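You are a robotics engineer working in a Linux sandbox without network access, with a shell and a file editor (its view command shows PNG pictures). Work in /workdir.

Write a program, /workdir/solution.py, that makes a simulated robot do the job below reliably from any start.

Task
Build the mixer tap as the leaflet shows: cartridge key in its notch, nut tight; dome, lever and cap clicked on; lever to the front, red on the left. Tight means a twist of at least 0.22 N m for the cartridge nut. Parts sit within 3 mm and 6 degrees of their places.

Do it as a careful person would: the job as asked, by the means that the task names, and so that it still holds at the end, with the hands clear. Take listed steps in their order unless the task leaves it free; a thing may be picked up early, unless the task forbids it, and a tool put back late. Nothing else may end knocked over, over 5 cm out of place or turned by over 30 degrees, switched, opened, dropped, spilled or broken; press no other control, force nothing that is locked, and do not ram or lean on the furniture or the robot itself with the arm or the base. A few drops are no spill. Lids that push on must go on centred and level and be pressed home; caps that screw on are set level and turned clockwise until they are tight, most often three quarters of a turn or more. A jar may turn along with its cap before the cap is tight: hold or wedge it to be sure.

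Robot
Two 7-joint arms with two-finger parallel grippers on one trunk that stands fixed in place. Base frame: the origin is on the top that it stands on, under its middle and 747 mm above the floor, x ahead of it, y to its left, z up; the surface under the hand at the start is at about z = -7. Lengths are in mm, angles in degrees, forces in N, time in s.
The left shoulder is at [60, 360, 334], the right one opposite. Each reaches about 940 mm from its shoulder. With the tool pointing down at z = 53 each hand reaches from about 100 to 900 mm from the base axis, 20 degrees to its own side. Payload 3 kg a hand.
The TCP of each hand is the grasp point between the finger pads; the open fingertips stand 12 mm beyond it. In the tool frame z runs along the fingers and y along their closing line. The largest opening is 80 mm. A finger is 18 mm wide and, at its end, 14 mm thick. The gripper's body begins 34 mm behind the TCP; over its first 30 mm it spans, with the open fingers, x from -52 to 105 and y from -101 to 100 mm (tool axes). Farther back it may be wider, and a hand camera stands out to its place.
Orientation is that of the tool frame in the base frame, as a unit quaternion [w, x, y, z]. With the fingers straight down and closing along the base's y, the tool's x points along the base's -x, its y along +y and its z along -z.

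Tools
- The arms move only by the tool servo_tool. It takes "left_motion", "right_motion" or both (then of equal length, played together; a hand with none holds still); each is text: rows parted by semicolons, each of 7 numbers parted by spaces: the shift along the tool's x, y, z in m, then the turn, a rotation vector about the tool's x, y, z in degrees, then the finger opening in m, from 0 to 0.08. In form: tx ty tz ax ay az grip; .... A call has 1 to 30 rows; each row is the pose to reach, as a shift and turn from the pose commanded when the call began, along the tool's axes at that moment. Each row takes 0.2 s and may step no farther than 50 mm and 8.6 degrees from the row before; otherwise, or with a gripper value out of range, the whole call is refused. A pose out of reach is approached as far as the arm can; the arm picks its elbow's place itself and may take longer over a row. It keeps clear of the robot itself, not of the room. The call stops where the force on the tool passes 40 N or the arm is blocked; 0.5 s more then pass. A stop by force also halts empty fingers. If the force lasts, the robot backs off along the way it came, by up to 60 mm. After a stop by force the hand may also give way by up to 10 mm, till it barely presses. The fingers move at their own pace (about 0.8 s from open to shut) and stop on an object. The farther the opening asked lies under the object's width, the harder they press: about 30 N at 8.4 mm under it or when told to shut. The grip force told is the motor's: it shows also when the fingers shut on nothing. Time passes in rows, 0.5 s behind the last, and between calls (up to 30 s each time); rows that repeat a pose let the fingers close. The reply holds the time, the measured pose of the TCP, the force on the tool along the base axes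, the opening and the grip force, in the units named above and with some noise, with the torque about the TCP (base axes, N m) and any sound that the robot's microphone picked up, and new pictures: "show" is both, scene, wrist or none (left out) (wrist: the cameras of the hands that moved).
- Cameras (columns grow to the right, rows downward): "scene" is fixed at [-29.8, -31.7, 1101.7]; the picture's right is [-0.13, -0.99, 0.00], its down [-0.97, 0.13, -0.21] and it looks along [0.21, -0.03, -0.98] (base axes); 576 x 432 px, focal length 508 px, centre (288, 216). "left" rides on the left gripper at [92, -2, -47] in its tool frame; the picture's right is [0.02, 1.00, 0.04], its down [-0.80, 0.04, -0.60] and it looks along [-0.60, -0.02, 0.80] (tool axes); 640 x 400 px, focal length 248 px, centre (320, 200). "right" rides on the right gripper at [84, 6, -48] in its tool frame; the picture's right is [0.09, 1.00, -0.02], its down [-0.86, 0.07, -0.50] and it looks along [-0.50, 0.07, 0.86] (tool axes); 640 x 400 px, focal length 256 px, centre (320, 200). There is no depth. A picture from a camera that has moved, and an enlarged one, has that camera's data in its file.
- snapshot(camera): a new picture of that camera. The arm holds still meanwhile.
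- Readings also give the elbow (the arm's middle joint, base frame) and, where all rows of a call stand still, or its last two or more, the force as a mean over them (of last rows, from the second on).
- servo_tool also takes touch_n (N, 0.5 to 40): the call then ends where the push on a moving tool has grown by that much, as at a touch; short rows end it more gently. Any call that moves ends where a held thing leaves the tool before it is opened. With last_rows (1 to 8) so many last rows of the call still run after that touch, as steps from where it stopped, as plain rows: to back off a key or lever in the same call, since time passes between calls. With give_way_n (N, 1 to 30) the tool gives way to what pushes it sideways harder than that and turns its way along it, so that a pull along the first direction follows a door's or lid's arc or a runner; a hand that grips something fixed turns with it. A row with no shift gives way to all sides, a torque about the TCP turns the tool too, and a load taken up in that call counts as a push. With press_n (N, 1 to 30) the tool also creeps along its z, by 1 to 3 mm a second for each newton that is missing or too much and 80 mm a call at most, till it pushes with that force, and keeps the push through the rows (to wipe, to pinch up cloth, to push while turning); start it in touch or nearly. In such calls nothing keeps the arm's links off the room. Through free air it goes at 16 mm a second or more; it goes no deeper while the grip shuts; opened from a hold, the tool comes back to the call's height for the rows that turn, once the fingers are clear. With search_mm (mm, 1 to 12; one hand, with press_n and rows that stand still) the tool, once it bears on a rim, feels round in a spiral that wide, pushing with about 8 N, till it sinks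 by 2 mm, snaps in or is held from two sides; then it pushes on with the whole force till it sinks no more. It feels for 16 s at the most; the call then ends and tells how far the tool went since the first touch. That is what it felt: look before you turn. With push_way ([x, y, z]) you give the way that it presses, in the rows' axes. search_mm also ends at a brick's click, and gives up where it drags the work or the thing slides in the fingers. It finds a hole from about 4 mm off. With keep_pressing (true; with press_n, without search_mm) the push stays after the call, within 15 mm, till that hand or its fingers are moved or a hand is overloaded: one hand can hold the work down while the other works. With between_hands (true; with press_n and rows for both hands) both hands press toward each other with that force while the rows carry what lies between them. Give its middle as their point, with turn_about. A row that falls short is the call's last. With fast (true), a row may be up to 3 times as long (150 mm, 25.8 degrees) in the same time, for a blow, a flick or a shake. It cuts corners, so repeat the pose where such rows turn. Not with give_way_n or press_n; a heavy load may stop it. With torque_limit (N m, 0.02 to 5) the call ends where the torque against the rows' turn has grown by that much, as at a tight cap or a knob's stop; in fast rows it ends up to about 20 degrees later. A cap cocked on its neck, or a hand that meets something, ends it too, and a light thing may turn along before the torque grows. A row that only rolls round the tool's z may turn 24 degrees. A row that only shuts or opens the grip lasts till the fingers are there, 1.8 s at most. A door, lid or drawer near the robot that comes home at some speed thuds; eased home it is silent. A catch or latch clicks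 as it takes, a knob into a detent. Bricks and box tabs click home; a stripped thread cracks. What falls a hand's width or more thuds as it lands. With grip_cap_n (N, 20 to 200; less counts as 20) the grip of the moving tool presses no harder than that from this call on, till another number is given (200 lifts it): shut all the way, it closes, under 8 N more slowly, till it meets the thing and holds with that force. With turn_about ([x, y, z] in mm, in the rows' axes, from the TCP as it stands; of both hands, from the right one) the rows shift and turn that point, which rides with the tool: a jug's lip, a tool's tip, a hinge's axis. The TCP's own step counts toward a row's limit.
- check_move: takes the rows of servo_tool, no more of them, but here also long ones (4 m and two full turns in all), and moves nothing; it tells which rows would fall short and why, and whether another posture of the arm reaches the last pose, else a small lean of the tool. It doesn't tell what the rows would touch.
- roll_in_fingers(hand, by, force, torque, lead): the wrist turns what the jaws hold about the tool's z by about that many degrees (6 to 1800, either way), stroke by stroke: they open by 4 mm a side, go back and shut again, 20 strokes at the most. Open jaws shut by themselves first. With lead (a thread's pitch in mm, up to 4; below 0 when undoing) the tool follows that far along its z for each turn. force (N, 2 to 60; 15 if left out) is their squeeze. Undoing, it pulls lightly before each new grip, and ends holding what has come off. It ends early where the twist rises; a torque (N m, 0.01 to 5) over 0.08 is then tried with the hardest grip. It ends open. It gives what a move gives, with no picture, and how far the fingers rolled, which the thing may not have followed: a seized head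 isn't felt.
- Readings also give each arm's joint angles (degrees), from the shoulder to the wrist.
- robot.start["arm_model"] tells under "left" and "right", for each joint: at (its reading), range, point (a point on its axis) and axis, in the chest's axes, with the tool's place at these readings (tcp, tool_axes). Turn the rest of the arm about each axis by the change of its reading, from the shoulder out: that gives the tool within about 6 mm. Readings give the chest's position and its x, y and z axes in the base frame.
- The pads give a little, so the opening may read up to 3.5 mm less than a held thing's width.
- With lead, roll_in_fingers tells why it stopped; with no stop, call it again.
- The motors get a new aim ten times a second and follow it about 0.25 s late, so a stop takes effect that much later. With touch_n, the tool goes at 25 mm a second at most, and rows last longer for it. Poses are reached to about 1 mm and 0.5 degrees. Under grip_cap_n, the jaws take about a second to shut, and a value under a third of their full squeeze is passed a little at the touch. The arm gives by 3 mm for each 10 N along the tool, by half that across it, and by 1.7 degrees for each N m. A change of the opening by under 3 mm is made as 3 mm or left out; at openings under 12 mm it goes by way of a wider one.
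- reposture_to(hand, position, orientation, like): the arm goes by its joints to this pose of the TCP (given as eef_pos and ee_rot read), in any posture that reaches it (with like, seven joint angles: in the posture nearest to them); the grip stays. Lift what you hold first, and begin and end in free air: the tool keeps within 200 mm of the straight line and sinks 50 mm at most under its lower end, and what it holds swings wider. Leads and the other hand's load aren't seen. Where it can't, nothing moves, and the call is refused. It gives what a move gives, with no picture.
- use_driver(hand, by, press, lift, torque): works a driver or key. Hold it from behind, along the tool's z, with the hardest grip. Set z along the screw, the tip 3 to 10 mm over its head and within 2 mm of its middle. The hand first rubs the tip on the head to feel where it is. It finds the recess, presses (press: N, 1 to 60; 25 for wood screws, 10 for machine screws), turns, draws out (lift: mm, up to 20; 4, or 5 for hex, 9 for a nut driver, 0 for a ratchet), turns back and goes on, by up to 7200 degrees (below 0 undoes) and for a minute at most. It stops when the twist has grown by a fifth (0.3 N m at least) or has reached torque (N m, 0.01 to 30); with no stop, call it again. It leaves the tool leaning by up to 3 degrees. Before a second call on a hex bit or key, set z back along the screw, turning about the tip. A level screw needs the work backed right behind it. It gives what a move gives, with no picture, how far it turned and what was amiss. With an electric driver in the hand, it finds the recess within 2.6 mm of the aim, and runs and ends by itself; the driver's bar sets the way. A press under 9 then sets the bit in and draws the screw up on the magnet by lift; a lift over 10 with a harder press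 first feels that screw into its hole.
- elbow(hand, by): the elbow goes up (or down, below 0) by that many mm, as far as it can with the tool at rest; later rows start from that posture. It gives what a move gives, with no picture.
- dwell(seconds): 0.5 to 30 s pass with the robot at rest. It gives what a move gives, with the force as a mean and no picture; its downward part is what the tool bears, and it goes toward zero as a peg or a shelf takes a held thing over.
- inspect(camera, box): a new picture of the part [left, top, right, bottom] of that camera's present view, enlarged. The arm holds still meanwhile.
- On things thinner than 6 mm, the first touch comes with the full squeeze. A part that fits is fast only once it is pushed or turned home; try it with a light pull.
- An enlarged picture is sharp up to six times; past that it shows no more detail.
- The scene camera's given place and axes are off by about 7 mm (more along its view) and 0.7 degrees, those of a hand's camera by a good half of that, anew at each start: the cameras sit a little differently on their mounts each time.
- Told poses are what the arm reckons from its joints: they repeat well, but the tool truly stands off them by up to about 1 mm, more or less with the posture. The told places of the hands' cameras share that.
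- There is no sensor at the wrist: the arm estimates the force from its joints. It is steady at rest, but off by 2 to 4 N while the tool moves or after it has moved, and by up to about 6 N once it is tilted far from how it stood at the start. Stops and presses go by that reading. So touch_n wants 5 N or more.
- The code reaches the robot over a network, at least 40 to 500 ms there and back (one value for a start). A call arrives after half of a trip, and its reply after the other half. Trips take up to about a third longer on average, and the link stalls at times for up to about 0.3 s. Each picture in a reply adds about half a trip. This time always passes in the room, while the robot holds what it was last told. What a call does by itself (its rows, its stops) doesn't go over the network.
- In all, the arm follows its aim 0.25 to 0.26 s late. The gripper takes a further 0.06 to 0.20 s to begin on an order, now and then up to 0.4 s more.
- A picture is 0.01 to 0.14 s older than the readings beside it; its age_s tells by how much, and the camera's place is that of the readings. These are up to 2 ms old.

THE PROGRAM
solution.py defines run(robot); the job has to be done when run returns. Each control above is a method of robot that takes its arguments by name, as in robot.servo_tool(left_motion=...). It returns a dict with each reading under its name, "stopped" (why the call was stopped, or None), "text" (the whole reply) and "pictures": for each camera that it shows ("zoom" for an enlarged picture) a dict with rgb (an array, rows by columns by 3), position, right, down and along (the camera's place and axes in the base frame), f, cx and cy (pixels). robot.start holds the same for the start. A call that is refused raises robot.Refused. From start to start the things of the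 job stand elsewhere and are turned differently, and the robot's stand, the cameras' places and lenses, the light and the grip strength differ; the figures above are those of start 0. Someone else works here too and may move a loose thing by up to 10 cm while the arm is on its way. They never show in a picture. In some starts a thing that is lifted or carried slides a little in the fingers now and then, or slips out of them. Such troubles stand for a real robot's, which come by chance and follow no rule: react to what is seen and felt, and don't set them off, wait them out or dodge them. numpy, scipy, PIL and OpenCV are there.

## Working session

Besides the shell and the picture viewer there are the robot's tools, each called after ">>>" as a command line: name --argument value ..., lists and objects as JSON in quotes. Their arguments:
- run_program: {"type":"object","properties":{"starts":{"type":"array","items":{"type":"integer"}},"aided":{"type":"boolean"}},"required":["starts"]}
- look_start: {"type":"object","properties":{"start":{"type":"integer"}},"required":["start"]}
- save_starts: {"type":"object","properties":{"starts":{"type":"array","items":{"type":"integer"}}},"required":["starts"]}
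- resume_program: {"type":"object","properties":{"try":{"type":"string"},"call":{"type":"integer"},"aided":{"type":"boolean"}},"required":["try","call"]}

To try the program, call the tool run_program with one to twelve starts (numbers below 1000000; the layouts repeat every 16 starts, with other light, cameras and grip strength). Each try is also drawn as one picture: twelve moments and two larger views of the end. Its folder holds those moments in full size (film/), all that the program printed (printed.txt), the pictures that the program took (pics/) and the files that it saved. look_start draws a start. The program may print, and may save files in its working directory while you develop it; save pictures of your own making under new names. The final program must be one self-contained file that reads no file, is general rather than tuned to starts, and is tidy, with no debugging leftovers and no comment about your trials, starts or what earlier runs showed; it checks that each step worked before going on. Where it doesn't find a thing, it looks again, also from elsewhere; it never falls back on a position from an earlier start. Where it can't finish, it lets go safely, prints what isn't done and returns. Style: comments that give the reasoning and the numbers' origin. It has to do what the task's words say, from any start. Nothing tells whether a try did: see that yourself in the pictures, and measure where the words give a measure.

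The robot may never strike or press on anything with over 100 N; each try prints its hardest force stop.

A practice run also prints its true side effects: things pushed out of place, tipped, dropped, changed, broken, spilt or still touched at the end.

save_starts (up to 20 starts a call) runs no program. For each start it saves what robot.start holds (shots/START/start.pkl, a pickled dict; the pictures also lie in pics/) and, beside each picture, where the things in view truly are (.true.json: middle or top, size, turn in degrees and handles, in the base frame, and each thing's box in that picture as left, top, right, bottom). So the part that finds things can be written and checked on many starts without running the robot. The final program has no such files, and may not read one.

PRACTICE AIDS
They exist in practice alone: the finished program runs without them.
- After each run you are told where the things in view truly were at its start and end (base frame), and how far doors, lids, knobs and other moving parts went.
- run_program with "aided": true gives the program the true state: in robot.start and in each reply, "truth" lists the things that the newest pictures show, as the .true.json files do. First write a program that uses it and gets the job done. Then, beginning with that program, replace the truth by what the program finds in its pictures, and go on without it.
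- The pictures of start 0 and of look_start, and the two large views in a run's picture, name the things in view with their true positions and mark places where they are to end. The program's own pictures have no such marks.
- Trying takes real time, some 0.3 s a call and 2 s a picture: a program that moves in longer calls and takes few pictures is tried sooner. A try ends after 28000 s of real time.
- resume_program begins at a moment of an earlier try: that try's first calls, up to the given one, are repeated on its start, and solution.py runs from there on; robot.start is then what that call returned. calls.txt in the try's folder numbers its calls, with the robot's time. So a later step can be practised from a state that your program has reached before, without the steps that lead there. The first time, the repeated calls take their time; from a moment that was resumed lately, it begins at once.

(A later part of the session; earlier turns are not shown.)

```bash
cd /workdir && ls && wc -l src/*.py dev/*.py && cat src/1_head.py src/2_shapes.py
```

```text
dev
pics
runs
shots
solution.py
src
start0
   79 src/1_head.py
  114 src/2_shapes.py
  269 src/3_vision.py
   29 dev/ba.py
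   22 dev/body1.py
    5 dev/build.py
   11 dev/data.py
   35 dev/geo2.py
   41 dev/lib0.py
   14 dev/mont.py
   11 dev/notch.py
   23 dev/padgeo.py
   48 dev/prof.py
  460 dev/sol.py
   28 dev/t_pad.py
   55 dev/vis0.py
 1244 total
"""Builds the mixer tap of the leaflet with a two-armed robot.

Each hand first calibrates its camera on its own finger pads. The table is then surveyed from
above, and the nine parts are fitted in the leaflet's order. Every part is measured by matching
a model of its edges to close pictures: before the grip, in the hand, and again in its seat.

Lengths are in mm, angles in degrees, forces in N. Poses are 4 x 4 matrices in the base frame.
"""
import itertools
import re
from dataclasses import dataclass, field

import cv2
import numpy as np
from scipy.spatial.transform import Rotation


# --------------------------------------------------------------------------------------------
# Poses
# --------------------------------------------------------------------------------------------

def shift(x=0.0, y=0.0, z=0.0):
    pose = np.eye(4)
    pose[:3, 3] = x, y, z
    return pose


def turn(x=0.0, y=0.0, z=0.0):
    """The turn by a rotation vector."""
    pose = np.eye(4)
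    pose[:3, :3] = cv2.Rodrigues(np.radians([float(x), float(y), float(z)]))[0]
    return pose


def placed(pose, position):
    """The same orientation at another position."""
    pose = pose.copy()
    pose[:3, 3] = position
    return pose


def inverse(pose):
    return np.linalg.inv(pose)


def apply(pose, points):
    return np.asarray(points, float) @ pose[:3, :3].T + pose[:3, 3]


def rotation_vector(pose):
    return Rotation.from_matrix(pose[:3, :3]).as_rotvec(degrees=True)


def unit(vectors):
    return vectors / (np.linalg.norm(vectors, axis=-1, keepdims=True) + 1e-12)


def heading(vector):
    return float(np.degrees(np.arctan2(vector[1], vector[0])))


def wrap(angle):
    return (angle + 180.0) % 360.0 - 180.0


def lean(pose):
    """The angle between a pose's z axis and the vertical."""
    return float(np.degrees(np.arccos(np.clip(pose[2, 2], -1.0, 1.0))))


def gap(a, b):
    """The distance between two poses as seen from above."""
    return float(np.linalg.norm(a[:2, 3] - b[:2, 3]))


class Trouble(Exception):
    """A step didn't work out; it may be tried again."""


# --------------------------------------------------------------------------------------------
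# The parts' shapes
# --------------------------------------------------------------------------------------------

def around(radius, z, count=16, start=0.0, end=360.0):
    """Points on a level arc."""
    angles = np.radians(start + (np.arange(count) + 0.5) * (end - start) / count)
    return np.c_[radius * np.cos(angles), radius * np.sin(angles), np.full(count, float(z))]


def between(a, b, count=8):
    return np.linspace(np.array(a, float), np.array(b, float), count)


def mirrored(*lines):
    """Lines together with their images across the plane y = 0."""
    return [(np.multiply(a, (1, s, 1)), np.multiply(b, (1, s, 1)))
            for a, b in lines for s in (1, -1)]


@dataclass
class Shape:
    """What shows of a part. Its origin is the middle of its main top face, z is its axis and x
    points to its one-sided feature (notch, tube, key, handle, red half).

    The sizes were triangulated from close pictures. All parts of a kit share one scale, which
    is measured on the tap's body.
    """
    height: float                                  # from its foot up to the origin
    circles: list                                  # edges: (radius, z), the two plainest first
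    solids: list                                   # (inner radius, outer radius, bottom, top)
    colours: list                                  # (name, points), the same all round
    lines: list = field(default_factory=list)      # straight edges: (end, end)
    rods: list = field(default_factory=list)       # cylinders seen in outline: (end, end, radius)
    marks: list = field(default_factory=list)      # (name, points) that tell where x points
    limb: list = field(default_factory=list)       # balls (middle, radius) round what sticks out


SHAPES = {
    'body': Shape(
        height=96.3,
        circles=[(20.7, -1.0), (17.7, -1.1), (20.0, 0.0), (18.8, 0.0)],
        solids=[(17.7, 20.7, -60.0, -0.5)],
        colours=[('warm', around(19.3, 0.0)), ('warm', around(9.0, 0.0))],
        lines=mirrored(((17.4, 3.5, -1.5), (17.4, 3.5, -11.0)),
                       ((18.3, 3.5, 0.0), (19.9, 3.5, 0.0))),
        rods=[((0, 0, -3), (0, 0, -55), 20.7)]),
    'ring': Shape(
        height=6.2,
        circles=[(25.7, 0.0), (21.15, -1.1), (25.7, -6.2), (21.15, -5.1)],
        solids=[(21.15, 25.7, -6.2, 0.0)],
        colours=[('white', around(23.7, 0.0))]),
    'spout': Shape(
        height=35.5,
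        circles=[(25.65, 0.0), (21.2, -1.2), (22.05, 0.0), (21.15, -34.3)],
        solids=[(21.15, 25.65, -35.5, 0.0)],
        colours=[('bare', around(23.8, 0.0))],
        rods=[((38, 0, -16.9), (92, 0, 5.8), 8.8)],
        marks=[('grey', between((40, 0, -16), (110, 0, 10), 12))],
        limb=[((35, 0, -18), 11), ((50, 0, -12), 11), ((65, 0, -6), 11), ((80, 0, 1), 11),
              ((95, 0, 7), 11), ((110, 0, 6), 12), ((121, 0, -2), 12), ((122, 0, -12), 12)]),
    'cartridge': Shape(
        height=33.8,
        circles=[(17.3, 0.0), (11.4, 12.8), (17.45, -21.3), (17.45, -26.7), (17.2, -33.3)],
        solids=[(0, 17.3, -33.8, 0.0), (0, 11.4, 0.0, 12.8), (0, 6.0, 12.8, 30.0)],
        colours=[('blue', around(14.6, 0.0)), ('white', around(9.0, 12.8))],
        lines=mirrored(((15.9, 2.6, 0), (20.3, 2.6, 0)), ((20.7, 0.2, 0), (20.7, 2.2, 0)),
                       ((15.5, 0.2, 0), (15.5, 2.2, 0))),
        rods=[((0, 0, -2), (0, 0, -31), 17.3)],
        marks=[('warm', around(1.3, 0.0, 6) + (18.1, 0, 0))]),
    'nut': Shape(
        height=17.7,
        circles=[(23.3, 0.0), (12.15, -1.2), (12.95, 0.0), (12.15, -3.0), (23.3, -17.7)],
        solids=[(12.15, 23.3, -3.0, 0.0), (21.0, 23.3, -17.7, -2.0)],
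        colours=[('warm', around(15.0, 0.0)), ('warm', around(21.0, 0.0)),
                 ('dark', around(5.0, -2.0, 8))]),
    'stop': Shape(
        height=7.8,
        circles=[(16.3, 0.0), (11.8, -0.9), (12.6, 0.0), (16.3, -7.8), (11.8, -6.8)],
        solids=[(11.8, 16.3, -7.8, 0.0)],
        colours=[('red', around(14.3, 0.0))]),
    'dome': Shape(
        height=27.3,
        circles=[(17.1, 0.0), (17.1, -10.0), (26.6, -27.3)],
        solids=[(17.1, 21.5, -10.0, 0.0), (21.0, 25.0, -10.0, -4.0), (23.6, 26.6, -27.3, -8.0)],
        colours=[('bare', around(18.6, 0.0)), ('bare', around(20.8, -1.0)),
                 ('dark', around(5.0, -8.0, 8))],
        rods=[((0, 0, -11), (0, 0, -26), 26.6)]),
    'lever': Shape(
        height=27.1,
        circles=[(19.2, 0.0), (9.2, -0.8), (10.2, 0.0), (22.7, -4.0)],
        solids=[(9.2, 19.2, -8.0, 0.0), (9.2, 22.7, -27.1, -4.0)],
        colours=[('grey', around(12.5, 0.0)), ('grey', around(17.0, 0.0))],
        lines=mirrored(((28, 11.35, -3.1), (82, 8.5, 3.5)), ((87.9, 0.5, 3.5), (87.9, 5, 3.5))),
        marks=[('grey', between((30, 4, -2), (82, 4, 4))),
               ('grey', between((30, -4, -2), (82, -4, 4)))],
        limb=[((32, 0, -4), 12), ((48, 0, -2), 11.5), ((64, 0, 0), 11), ((79, 0, 1), 10.5)]),
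    'cap': Shape(
        height=13.0,
        circles=[(7.6, 0.0), (8.6, -0.3), (8.8, -12.2)],
        solids=[(0, 8.8, -13.0, 0.0)],
        colours=[('vivid', around(4.5, 0.0))],
        lines=mirrored(((0, 0.4, 0), (0, 6.8, 0))),
        rods=[((0, 0, -1.5), (0, 0, -11.5), 8.8)],
        marks=[('red', around(4.5, 0.0, 6, -70, 70)), ('blue', around(4.5, 0.0, 6, 110, 250))]),
}

# A finger pad's plainest edges in the tool frame, with y counted from its gripping face: its
# two seams with the light finger, its upper rear edge, and the outline of its rounded tip.
PAD_EDGES = [((8.75, 9.45, -4.0), (8.75, 9.45, 8.5)), ((-7.5, 8.2, -5.3), (7.5, 8.2, -5.3)),
             ((-8.75, 0.8, -5.3), (-8.75, 7.4, -5.3)), ((7.7, 1.5, 10.9), (7.7, 8.6, 10.9))]
TIP = 12.0  # the fingertips beyond the TCP
```

```bash
cd /workdir && cat src/3_vision.py && cat dev/build.py dev/data.py dev/t_pad.py dev/mont.py
```

```text
# --------------------------------------------------------------------------------------------
# Pictures, and matching shapes to them
# --------------------------------------------------------------------------------------------

def ramp(value, low, high):
    return np.clip((value - low) / (high - low), 0.0, 1.0)


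def sample(image, pixels):
    """An image's values between its pixels; zero outside of it."""
    flat = pixels.reshape(-1, 2).astype(np.float32)
    table = np.resize(flat, (-(-len(flat) // 512), 512, 2))  # remap wants short rows
    values = cv2.remap(image, table, None, cv2.INTER_LINEAR).reshape(table.size // 2, -1)
    return values[:len(flat)].reshape(*pixels.shape[:-1], values.shape[1])


def chroma(rgb):
    """Red and blue against green, as logarithms: shade and exposure hardly change them."""
    return np.log((rgb[..., ::2] + 8.0) / (rgb[..., 1:2] + 8.0))


class View:
    """A picture from a hand's camera, with the poses of the camera and of the fingers."""

    def __init__(self, rgb, focal, centre, camera, tool, opening, palette):
        self.image = cv2.GaussianBlur(rgb.astype(np.float32), (0, 0), 0.9)
        self.size = np.array(rgb.shape[1::-1])
        self.focal, self.centre = focal, np.array(centre) - 0.5
        self.camera, self.eye = camera, camera[:3, 3]
        self.tool, self.opening, self.palette = tool, opening, palette
        self.slopes = [cv2.Sobel(self.image, -1, *order, scale=1 / 8) for order in ((1, 0), (0, 1))]

    def project(self, points):
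        local = (points - self.eye) @ self.camera[:3, :3]
        return self.centre + self.focal * local[..., :2] / np.maximum(local[..., 2:], 1.0)

    def pixel_size(self, point):
        return max((point - self.eye) @ self.camera[:3, 2], 1.0) / self.focal

    def on_level(self, points, z):
        """Where the lines of sight through these points meet a level plane."""
        rays = points - self.eye
        return self.eye + rays * (z - self.eye[2]) / rays[..., 2:]

    def trace(self, points, tangents):
        """The pixels of points on edges, and the normals of the edges there."""
        pixels = self.project(points)
        along = unit(self.project(points + 0.01 * tangents) - pixels)
        return pixels, along[..., ::-1] * (1, -1)

    def shows(self, points):
        """Which points lie in the picture and not behind a finger."""
        pixels = self.project(points)
        inside = np.all((pixels > 3) & (pixels < self.size - 4), axis=-1)
        local, eye = apply(inverse(self.tool), points), apply(inverse(self.tool), self.eye)
        for x in (-9.5, -5.0, 0.0, 5.0, 9.5):
            part = (x - eye[0]) / (local[..., :1] - eye[0] + 1e-9)
            crossing = eye + part * (local - eye)
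            y, z = abs(crossing[..., 1]) - self.opening / 2, crossing[..., 2]
            slant = np.clip(-0.65 * (z + 6), 0, 12)  # above the pad the finger bends outward
            finger = np.where(z > -6.3, (y > -1) & (y < 15), (y > 7 + 0.3 * slant) & (y < 17 + slant))
            inside &= ~(finger & (z < TIP + 1) & (part[..., 0] > 0) & (part[..., 0] < 1.01))
        return inside

    def colour(self, name, points):
        """How well the colours at these points fit a name, from 0 to 1."""
        return self.palette.rate(name, sample(self.image, self.project(points)))


class Palette:
    """Names for colours under one camera's cast, from its view of white and of the table."""

    def __init__(self):
        self.white = np.zeros(2)
        self.table = np.array([-0.27, -0.12])
        self.brightness = 140.0

    def rate(self, name, rgb):
        red, blue = np.moveaxis(chroma(rgb) - self.white, -1, 0)
        # The top is green and no part is, save where chrome mirrors the top.
        bare = ramp(red, 0.7 * self.table[0], 0.4 * self.table[0])
        light = rgb[..., 1] / self.brightness
        if name == 'bare':
            return bare
        if name == 'grey':
            return bare * ramp(red - blue, 0.42, 0.25)
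        if name == 'white':
            return bare * ramp(red - blue, 0.35, 0.18) * ramp(light, 0.6, 0.9)
        if name == 'dark':
            return ramp(light, 0.75, 0.5)
        if name == 'warm':  # brass, copper, the yellow key, and wood as well
            return ramp(red - blue, 0.12, 0.35) * ramp(red, 0.9, 0.65)
        is_red = ramp(red, 0.15, 0.45) * ramp(red + blue, -0.05, 0.15)
        is_blue = ramp(blue, 0.08, 0.25) * ramp(red, 0.1, -0.1)
        return {'red': is_red, 'blue': is_blue, 'vivid': np.maximum(is_red, is_blue)}[name]


def grain(slope_x, slope_y, blur, floor=2.5):
    """The direction of the edges at each pixel as (cos, sin) of twice its angle, so that light
    to dark and dark to light count alike. Slopes under the floor are taken for noise."""
    xx, yy, xy = (np.einsum('ijk,ijk->ij', a, b) for a, b in
                  ((slope_x, slope_x), (slope_y, slope_y), (slope_x, slope_y)))
    power = xx + yy
    # Dividing by the strongest slope nearby keeps strong edges as narrow as weak ones.
    norm = cv2.dilate(power, np.ones((5, 5), np.uint8)) + np.float32(3 * floor ** 2)
    field_ = np.dstack([(xx - yy) / norm, 2 * xy / norm])
    return cv2.GaussianBlur(field_, (0, 0), blur) * np.float32(np.hypot(1.0, blur / 0.8))


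def doubled(normals):
    x, y = normals[..., 0], normals[..., 1]
    return np.stack([x * x - y * y, 2 * x * y], axis=-1)


def along_lines(lines, spacing):
    """Points and tangents along straight edges."""
    points, tangents = [np.zeros((0, 3))], [np.zeros((0, 3))]
    for a, b in lines:
        count = int(np.clip(np.linalg.norm(np.subtract(b, a)) / spacing, 4, 24))
        points.append(between(a, b, count))
        tangents.append(np.tile(unit(np.subtract(b, a)), (count, 1)))
    return np.vstack(points), np.vstack(tangents)


class Model:
    """A shape at the kit's scale. `screens` are (model, pose) of things that may hide it."""

    def __init__(self, kind, scale, screens=(), round_only=False):
        self.kind, self.shape, self.scale = kind, SHAPES[kind], scale
        self.screens, self.round_only = screens, round_only

    def world(self, pose, points):
        return apply(pose, self.scale * np.asarray(points, float))

    def hides(self, pose, eye, points):
        local, eye = (apply(inverse(pose), p) / self.scale for p in (points, eye))
        steps = np.r_[0:12:1.0, 12:70:2.0]
        way = local[:, None] + unit(eye - local)[:, None] * steps[:, None]
        radius, z = np.hypot(way[..., 0], way[..., 1]), way[..., 2]
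        hidden = np.zeros(len(points), bool)
        for inner, outer, bottom, top in self.shape.solids:
            hidden |= np.any((radius > inner + 0.4 * (inner > 0)) & (radius < outer - 0.2)
                             & (z > bottom + 0.1) & (z < top - 0.5), axis=1)
        return hidden

    def visible(self, view, pose, points):
        seen = view.shows(points)
        for model, at in [(self, pose), *self.screens]:
            seen &= ~model.hides(at, view.eye, points)
        return seen

    def straight_edges(self, view, pose):
        """Points and tangents, in the shape's frame, of its lines and of its rods' outlines."""
        eye = apply(inverse(pose), view.eye) / self.scale
        lines = [] if self.round_only else list(self.shape.lines)
        for a, b, radius in self.shape.rods:
            if not (self.round_only and a[0]):
                aside = radius * unit(np.cross(np.subtract(b, a), eye - a))
                lines += [(a + aside, b + aside), (a - aside, b - aside)]
        return along_lines(lines, 1.5)

    def edges(self, view, pose):
        """Points and tangents of the edges that this view shows."""
        points, tangents = ([part] for part in self.straight_edges(view, pose))
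        for radius, z in self.shape.circles:
            points.append(around(radius, z, 60))
            tangents.append(around(1.0, 0.0, 60, 90, 450))
        points = self.world(pose, np.vstack(points))
        seen = self.visible(view, pose, points)
        return points[seen], np.vstack(tangents)[seen] @ pose[:3, :3].T

    def colour_fit(self, view, pose, patches):
        """How well the patches that show have their colours; None if none shows."""
        rates = []
        for name, points in patches:
            points = self.world(pose, points)
            seen = self.visible(view, pose, points)
            if seen.any():
                rates.append(view.colour(name, points[seen]).mean())
        return float(np.mean(rates)) if rates else None


class Pads:
    """The two finger pads as a model, with the tool frame for its own."""

    @staticmethod
    def edges(view, pose):
        out = np.array([0, view.opening / 2, 0])
        points, tangents = along_lines(mirrored(*[(a + out, b + out) for a, b in PAD_EDGES]), 0.6)
        return apply(pose, points), tangents @ pose[:3, :3].T


def nearest_edges(view, pixels, normals, reach):
    """For each pixel, the offset along its normal to the likeliest edge, and if there is one."""
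    offsets = np.linspace(-reach - 1, reach + 1, 2 * int(np.ceil(2 * reach)) + 5)
    way = pixels[:, None] + offsets[:, None] * normals[:, None]
    slope_x, slope_y = (sample(slope, way) for slope in view.slopes)
    nx, ny = normals[:, None, :1], normals[:, None, 1:]
    across = np.linalg.norm(slope_x * nx + slope_y * ny, axis=-1)
    along = np.linalg.norm(slope_x * ny - slope_y * nx, axis=-1)[:, 1:-1]
    before, here, after = across[:, :-2], across[:, 1:-1], across[:, 2:]
    peaks = (here > before) & (here >= after) & (here > 2.5) & (here > 2 * along)
    merit = peaks * np.sqrt(np.minimum(here, 16)) * np.exp(-(offsets[1:-1] / reach) ** 2)
    best = np.arange(len(pixels)), merit.argmax(axis=1)
    bend = np.minimum(before[best] - 2 * here[best] + after[best], -1e-6)
    finer = np.clip(0.5 * (before[best] - after[best]) / bend, -1, 1) * (offsets[1] - offsets[0])
    return offsets[1:-1][best[1]] + finer, peaks[best] * ramp(here[best], 2.0, 6.0)


def refine(views, model, pose, slack, reaches=(1.4, 0.9, 0.5, 0.35, 0.35), anchor=None):
    """Moves a model's edges onto the pictures' edges by robust least squares.

    `slack` is how far the pose may be off the anchor, along and about the anchor's own axes.
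    Returns the pose and the share of the model's edges that were found in place.
    """
    anchor = pose if anchor is None else anchor
    hold = 1 / np.maximum(slack, 1e-3) ** 2
    share = 0.0
    for reach in reaches:
        off = inverse(anchor) @ pose
        matrix, vector = np.diag(hold), -hold * np.r_[off[:3, 3], rotation_vector(off)]
        found, count = 0.0, 0
        for view in views:
            points, tangents = model.edges(view, pose)
            if not len(points):
                continue
            size = view.pixel_size(pose[:3, 3])
            pixels, normals = view.trace(points, tangents)
            offsets, trust = nearest_edges(view, pixels, normals, max(reach / size, 1.5))
            motions = [axis + 0 * points for axis in anchor[:3, :3].T]
            motions += [np.radians(np.cross(axis, points - pose[:3, 3])) for axis in anchor[:3, :3].T]
            slopes = np.stack([np.sum((view.project(points + 0.01 * m) - pixels) * normals, 1)
                               for m in motions], axis=1) * 100
            # Neighbouring points err alike, so each counts as if it were good to 0.4 mm only.
            weights = trust / (1 + (offsets / max(0.4 * reach / size, 0.7)) ** 2) * (size / 0.4) ** 2
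            matrix += slopes.T @ (slopes * weights[:, None])
            vector += slopes.T @ (offsets * weights)
            found += np.sum(trust * (abs(offsets) < max(0.25 / size, 0.8)))
            count += len(points)
        step = anchor[:3, :3] @ np.linalg.solve(matrix, vector).reshape(2, 3).T
        pose = placed(turn(*step[:, 1]) @ pose, pose[:3, 3] + step[:, 0])
        share = found / max(count, 40)
    return pose, share


def match(views, model, guesses, span, slack, step=0.8, keep=4):
    """The best fit of a model near any of the guessed poses; `span` is how far to look along
    the first guess's axes. Returns what `refine` returns."""
    grids = [np.arange(-(s // step), s // step + 1) * step for s in span]
    shifts = np.stack(np.meshgrid(*grids), -1).reshape(-1, 3) @ guesses[0][:3, :3].T
    scores = np.zeros((len(guesses), len(shifts)))
    for view in views:
        blur = max(0.5 * step / view.pixel_size(guesses[0][:3, 3]), 0.6)
        directions = grain(*view.slopes, min(blur, 12.0))
        for row, guess in zip(scores, guesses):
            points, tangents = (part[::2] for part in model.edges(view, guess))
            if len(points):
                seen = sample(directions, view.project(points + shifts[:, None]))
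                agree = np.einsum('ijk,jk->ij', seen, doubled(view.trace(points, tangents)[1]))
                row += np.minimum(agree, 1.0).sum(axis=1) / max(len(points), 20)
    fits = []
    for _ in range(keep):
        i, j = np.unravel_index(scores.argmax(), scores.shape)
        start = placed(guesses[i], guesses[i][:3, 3] + shifts[j])
        fits.append(refine(views, model, start, slack, anchor=guesses[i]))
        scores[i, np.linalg.norm(shifts - shifts[j], axis=1) < 2.5] = -np.inf
    return max(fits, key=lambda fit: fit[1])


import glob,sys
src=''.join(open(f).read() for f in sorted(glob.glob('/workdir/src/*.py'))).rstrip()+'\n'
open('/workdir/dev/sol.py','w').write(src)
extra=''.join('\n\n'+open(f'/workdir/dev/{n}.py').read() for n in sys.argv[1:])
open('/workdir/solution.py','w').write(src+extra)
import pickle,glob,json,numpy as np
def survey(s): return pickle.load(open(glob.glob(f'/workdir/runs/01[01]_start{s}/views.pkl')[0],'rb'))
SHORT={'glide ring':'ring','swivel spout':'spout','mixer cartridge':'cartridge','heat stop ring':'stop','cartridge nut':'nut','dome cover':'dome','mixer lever':'lever','red and blue index cap':'cap'}
def truth(s):
    out={}
    for k in (s%16,s%16+16):
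        for c in ['scene','left','right']:
            for t in json.load(open(f'/workdir/shots/{k}/pics/000_{c}.true.json'))['things']:
                l=out.setdefault(SHORT.get(t['name'],t['name']),[])
                if not any(np.linalg.norm(np.subtract(t['centre'],u['centre']))<5 for u in l): l.append(t)
    return out
import sys,time; sys.path.insert(0,'dev')
import sol
from sol import *
from data import *
def told(p):
    T=np.eye(4);T[:3,:3]=Rotation.from_matrix(np.c_[p['right'],p['down'],p['along']]).as_matrix();T[:3,3]=p['position'];return T
def tool(r,side):
    q=r[side+'_ee_rot'];T=np.eye(4);T[:3,:3]=Rotation.from_quat([*q[1:],q[0]]).as_matrix();T[:3,3]=r[side+'_eef_pos'];return T
def padviews(d,side):
    M=inverse(tool(d['start'],side))@told(d['start']['pictures'][side])
    return M,[View(z['rgb'],z['f'],(z['cx'],z['cy']),M,np.eye(4),r[side+'_gripper_width'],None) for z,r in [d[f'{side}_{k}'] for k in('pad80_-1','pad80_1','pad14')]]
if __name__=='__main__':
  out={};X=[];res=[]
  for s in range(16,32):
    d=survey(s)
    for side in('left','right'):
        M,V=padviews(d,side);t=time.time()
        P,q=match(V,Pads,[np.eye(4)],(9,9,9),(4,4,4,.4,.4,.4),step=1.2)
        x=np.r_[P[:3,3],rotation_vector(P)];X.append(x);out[s,side]=(M,P)
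        rr=[]
        for v in V:
            for k,(a,b) in enumerate(mirrored(*[(a+np.array([0,v.opening/2,0]),b+np.array([0,v.opening/2,0])) for a,b in PAD_EDGES])):
                p,tg=along_lines([(a,b)],.6);o,w=nearest_edges(v,*v.trace(apply(P,p),tg),4)
                rr.append(np.median(o[w>.5]) if (w>.5).sum()>5 else np.nan)
        res.append(rr)
        print(s,side[0],M[:3,3].round(0),x.round(2),round(q,2),round(time.time()-t,1))
  X=np.array(X);print(X.mean(0).round(2),X.std(0).round(2));print(np.nanmean(res,0).reshape(3,8).round(2),np.nanstd(res,0).reshape(3,8).round(2))
  pickle.dump(out,open('dev/cal.pkl','wb'))
import sys
from PIL import Image, ImageDraw
def mont(files,out,cols=3,scale=1.0,label=True):
    ims=[Image.open(f).convert('RGB') if isinstance(f,str) else Image.fromarray(f) for f in files]
    w=int(max(i.width for i in ims)*scale);h=int(max(i.height for i in ims)*scale)
    rows=(len(ims)+cols-1)//cols
    M=Image.new('RGB',(w*cols,h*rows))
    for k,i in enumerate(ims):
        i=i.resize((int(i.width*scale),int(i.height*scale)),Image.LANCZOS)
        if label and isinstance(files[k],str): ImageDraw.Draw(i).text((3,3),'/'.join(files[k].split('/')[-2:])[-40:],fill=(255,255,0))
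        M.paste(i,((k%cols)*w,(k//cols)*h))
    M.save(out)
if __name__=='__main__':
    mont(sys.argv[3:],'/workdir/dev/m.png',int(sys.argv[1]),float(sys.argv[2]))
```

View /workdir/start0/pics/000_scene.png

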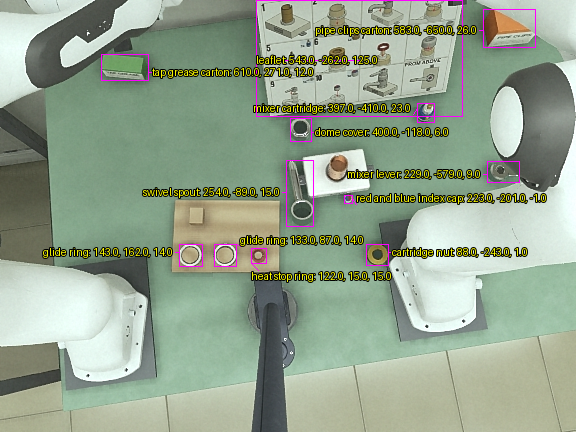

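```bash
cd /workdir && cat dev/lib0.py dev/vis0.py && ls runs && ls runs/009_start14 && cat shots/14/pics/000_scene.true.json | head -c 3000
```

```text
import numpy as np
from scipy.spatial.transform import Rotation as Rot
from PIL import Image

def q2R(q): return Rot.from_quat([q[1],q[2],q[3],q[0]]).as_matrix()
def Rz(a): return Rot.from_euler('z',a,degrees=True).as_matrix()
def Ry(a): return Rot.from_euler('y',a,degrees=True).as_matrix()
def Rx(a): return Rot.from_euler('x',a,degrees=True).as_matrix()
DOWN=np.diag([-1.,1,-1])
def proj(p,X):
    d=np.asarray(X,float)-p['position']; z=d@p['along']
    return np.stack([p['cx']+p['f']*(d@p['right'])/z,p['cy']+p['f']*(d@p['down'])/z],-1)
class Arm:
    def __init__(s,robot,side):
        s.robot=robot;s.side=side;s.r=robot.start
        s.p=np.array(s.r[side+'_eef_pos'],float);s.R=q2R(s.r[side+'_ee_rot']);s.g=80.
    def meas(s): return np.array(s.r[s.side+'_eef_pos'],float),q2R(s.r[s.side+'_ee_rot'])
    def rows(s,p,R,g,step,astep,hold):
        d=s.R.T@(p-s.p); a=Rot.from_matrix(s.R.T@R).as_rotvec(degrees=True)
        n=max(1,int(np.ceil(max(np.linalg.norm(d)/step,np.linalg.norm(a)/astep))))
        return d,a,n
    def move(s,p=None,R=None,g=None,step=40,astep=8,hold=0,**kw):
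        p=s.p.copy() if p is None else np.array(p,float); R=s.R if R is None else R
        if g is not None: s.g=g
        while True:
            d,a,n=s.rows(p,R,g,step,astep,hold)
            m=min(n,30-hold)
            fr=[(i+1)/n for i in range(m)]+[m/n]*hold
            txt=';'.join(' '.join('%.5f'%v for v in [*(d*f/1000),*(a*f),s.g/1000]) for f in fr)
            s.r=s.robot.servo_tool(**{s.side+'_motion':txt},**kw)
            if s.r['stopped'] or 'press_n' in kw:
                s.p,s.R=s.meas(); print('stopped',s.r['stopped']); return s.r
            s.p=s.p+s.R@d*fr[-1]; s.R=s.R@Rot.from_rotvec(a*fr[-1],degrees=True).as_matrix()
            pm,Rm=s.meas()
            if np.linalg.norm(pm-s.p)>2.5 or Rot.from_matrix(Rm.T@s.R).magnitude()>0.02:
                print('short',pm-s.p,[l for l in s.r['text'].split('\n') if not l.startswith(('left_','right_','chest','time'))]); s.p,s.R=pm,Rm; return s.r
            if m==n: return s.r
def zoom(robot,cam,pic,X,k):
    u,v=proj(pic,X); H,W=pic['rgb'].shape[:2]; w,h=W/k/2,H/k/2
    u=np.clip(u,w,W-w);v=np.clip(v,h,H-h)
    return robot.inspect(camera=cam,box=[int(round(x)) for x in (u-w,v-h,u+w,v+h)])
import numpy as np, cv2
from scipy.spatial.transform import Rotation as Rot
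from scipy.optimize import least_squares
def rv(v): return Rot.from_rotvec(v,degrees=True).as_matrix()
class View:
    def __init__(s,pic,fix=np.zeros(6)):
        s.rgb=pic['rgb'];s.f=pic['f'];s.c0=np.array([pic['cx'],pic['cy']])-.5
        A=np.c_[pic['right'],pic['down'],pic['along']]
        s.A0=Rot.from_matrix(A).as_matrix();s.p0=np.array(pic['position'],float);s.fix(fix)
        im=cv2.GaussianBlur(s.rgb.astype(np.float32),(0,0),1.0)
        s.gx=cv2.Sobel(im,-1,1,0)/8;s.gy=cv2.Sobel(im,-1,0,1)/8
    def fix(s,x): s.A=s.A0@rv(x[3:6]);s.p=s.p0+s.A0@x[:3];return s
    def proj(s,X):
        d=(X-s.p)@s.A;return s.c0+s.f*d[...,:2]/d[...,2:]
    def ray(s,uv):
        n=(np.asarray(uv,float)-s.c0)/s.f
        return np.concatenate([n,np.ones_like(n[...,:1])],-1)@s.A.T
    def hit(s,uv,z):
        r=s.ray(uv);return s.p+r*((z-s.p[2])/r[...,2:])
    def samp(s,im,uv):
        sh=uv.shape[:-1];m=uv.reshape(-1,2).astype(np.float32);n=len(m);pad=(-n)%1000
        m=np.r_[m,np.zeros((pad,2),np.float32)].reshape(-1,1000,2)
        return cv2.remap(im,m,None,cv2.INTER_LINEAR).reshape(n+pad,-1)[:n].reshape(*sh,-1)
    def edge(s,uv,n):
        return np.linalg.norm(s.samp(s.gx,uv)*n[...,:1]+s.samp(s.gy,uv)*n[...,1:],axis=-1)
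    def normals(s,P,T):
        uv=s.proj(P);t=s.proj(P+T*.01)-uv;t/=np.linalg.norm(t,axis=-1,keepdims=True)+1e-12
        return uv,t[...,::-1]*[1,-1]
def circle(c,r,n=90,R=np.eye(3)):
    a=np.arange(n)*2*np.pi/n;u=np.c_[np.cos(a),np.sin(a),0*a]
    return c+r*u@R.T,np.c_[-u[:,1],u[:,0],0*a]@R.T
def match(v,P,T,reach):
    uv,n=v.normals(P,T);o=np.arange(-reach,reach+.01,.25)
    e=v.edge(uv[:,None]+o[None,:,None]*n[:,None],n[:,None])
    pk=np.zeros_like(e,bool);pk[:,1:-1]=(e[:,1:-1]>e[:,:-2])&(e[:,1:-1]>=e[:,2:])
    w=np.minimum(e,12)*pk*np.exp(-.5*(o/reach*1.3)**2);i=w.argmax(1);st=(e*pk)[np.arange(len(i)),i]
    return uv+o[i,None]*n,n,st>2.5
def rzmap(views,c,rs,zs,R=np.eye(3)):
    out=np.zeros((len(zs),len(rs)))
    U,T=circle(np.zeros(3),1,120,R)
    for v in views:
        for i,z in enumerate(zs):
            P=c+R[:,2]*z+rs[:,None,None]*U
            uv,n=v.normals(P,T);out[i]+=np.minimum(v.edge(uv,n),10).mean(1)
    return out/len(views)
def peaks(m,rs,zs,n=10):
    from scipy.ndimage import maximum_filter
    i,j=np.nonzero(m==maximum_filter(m,7));o=np.argsort(-m[i,j])[:n]
    return [(round(float(rs[j[k]]),2),round(float(zs[i[k]]),2),round(float(m[i[k],j[k]]),1)) for k in o]
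def draw(v,curves,im=None,col=(255,0,255)):
    im=v.rgb.copy() if im is None else im
    for P in curves:
        for u in v.proj(P): 
            if np.all(abs(u)<5000): cv2.circle(im,(int(round(u[0])),int(round(u[1]))),1,col,-1)
    return im
002_start14
003_start14
004_start14
006_start14
007_start14
008_start14
009_start14
010_start16
010_start17
010_start18
010_start19
010_start20
010_start21
010_start22
010_start23
011_start24
011_start25
011_start26
011_start27
011_start28
011_start29
011_start30
011_start31
calls.txt
film
film.png
pics
printed.txt
solution.py
views.pkl
{"time_s": 0.0, "things": [{"name": "glide ring", "centre": [247.0, 326.0, 18.0], "size": [51.0, 51.0, 6.0], "yaw": 119.0, "tilt": 7, "foot_top_z": [11.0, 26.0], "box": [98, 208, 125, 234]}, {"name": "swivel spout", "centre": [405.0, 203.0, 22.0], "size": [51.0, 158.0, 60.0], "yaw": 19.0, "tilt": 18, "foot_top_z": [-30.0, 74.0], "box": [155, 147, 236, 179]}, {"name": "glide ring", "centre": [253.0, 259.0, 19.0], "size": [51.0, 51.0, 6.0], "yaw": -88.0, "tilt": 0, "foot_top_z": [16.0, 22.0], "box": [132, 213, 159, 240]}, {"name": "mixer cartridge", "centre": [157.0, -159.0, 30.0], "size": [35.0, 38.0, 64.0], "yaw": -28.0, "tilt": 0, "foot_top_z": [-2.0, 62.0], "box": [339, 319, 360, 340]}, {"name": "heat stop ring", "centre": [255.0, 196.0, 20.0], "size": [33.0, 33.0, 8.0], "yaw": 0.0, "tilt": 0, "foot_top_z": [16.0, 24.0], "box": [169, 224, 187, 241]}, {"name": "cartridge nut", "centre": [244.0, 40.0, 7.0], "size": [47.0, 47.0, 18.0], "yaw": 9.0, "tilt": 0, "foot_top_z": [-2.0, 16.0], "box": [243, 246, 268, 272]}, {"name": "dome cover", "centre": [366.0, -323.0, 11.0], "size": [53.0, 53.0, 28.0], "yaw": 79.0, "tilt": 0, "foot_top_z": [-2.0, 25.0], "box": [439, 229, 469, 258]}, {"name": "mixer lever",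 "centre": [441.0, -130.0, 14.0], "size": [45.0, 111.0, 34.0], "yaw": 152.0, "tilt": 0, "foot_top_z": [-2.0, 31.0], "box": [341, 161, 389, 207]}, {"name": "red and blue index cap", "centre": [281.0, -281.0, 4.0], "size": [18.0, 18.0, 13.0], "yaw": -91.0, "tilt": 0, "foot_top_z": [-2.0, 10.0], "box": [419, 275, 430, 286]}, {"name": "leaflet", "centre": [615.0, 7.0, 130.0], "size": [420.0, 193.0, 265.0], "yaw": -77.0, "tilt": 0, "foot_top_z": [-2.0, 263.0], "box": [200, 0, 437, 139]}, {"name": "tap parts board", "centre": [295.0, 261.0, 14.0], "size": [205.0, 149.0, 32.0], "yaw": -88.0, "tilt": 0, "foot_top_z": [-2.0, 30.0], "box": [92, 164, 213, 255]}, {"name": "pipe clips carton", "centre": [703.0, -409.0, 34.0], "size": [104.0, 74.0, 74.0], "yaw": -21.0, "tilt": 0, "foot_top_z": [-2.0, 71.0], "box": [490, 104, 529, 130]}, {"name": "tap grease carton", "centre": [628.0, 506.0, 17.0], "size": [99.0, 39.0, 39.0], "yaw": -79.0, "tilt": 0, "foot_top_z": [-2.0, 37.0]}]}
```

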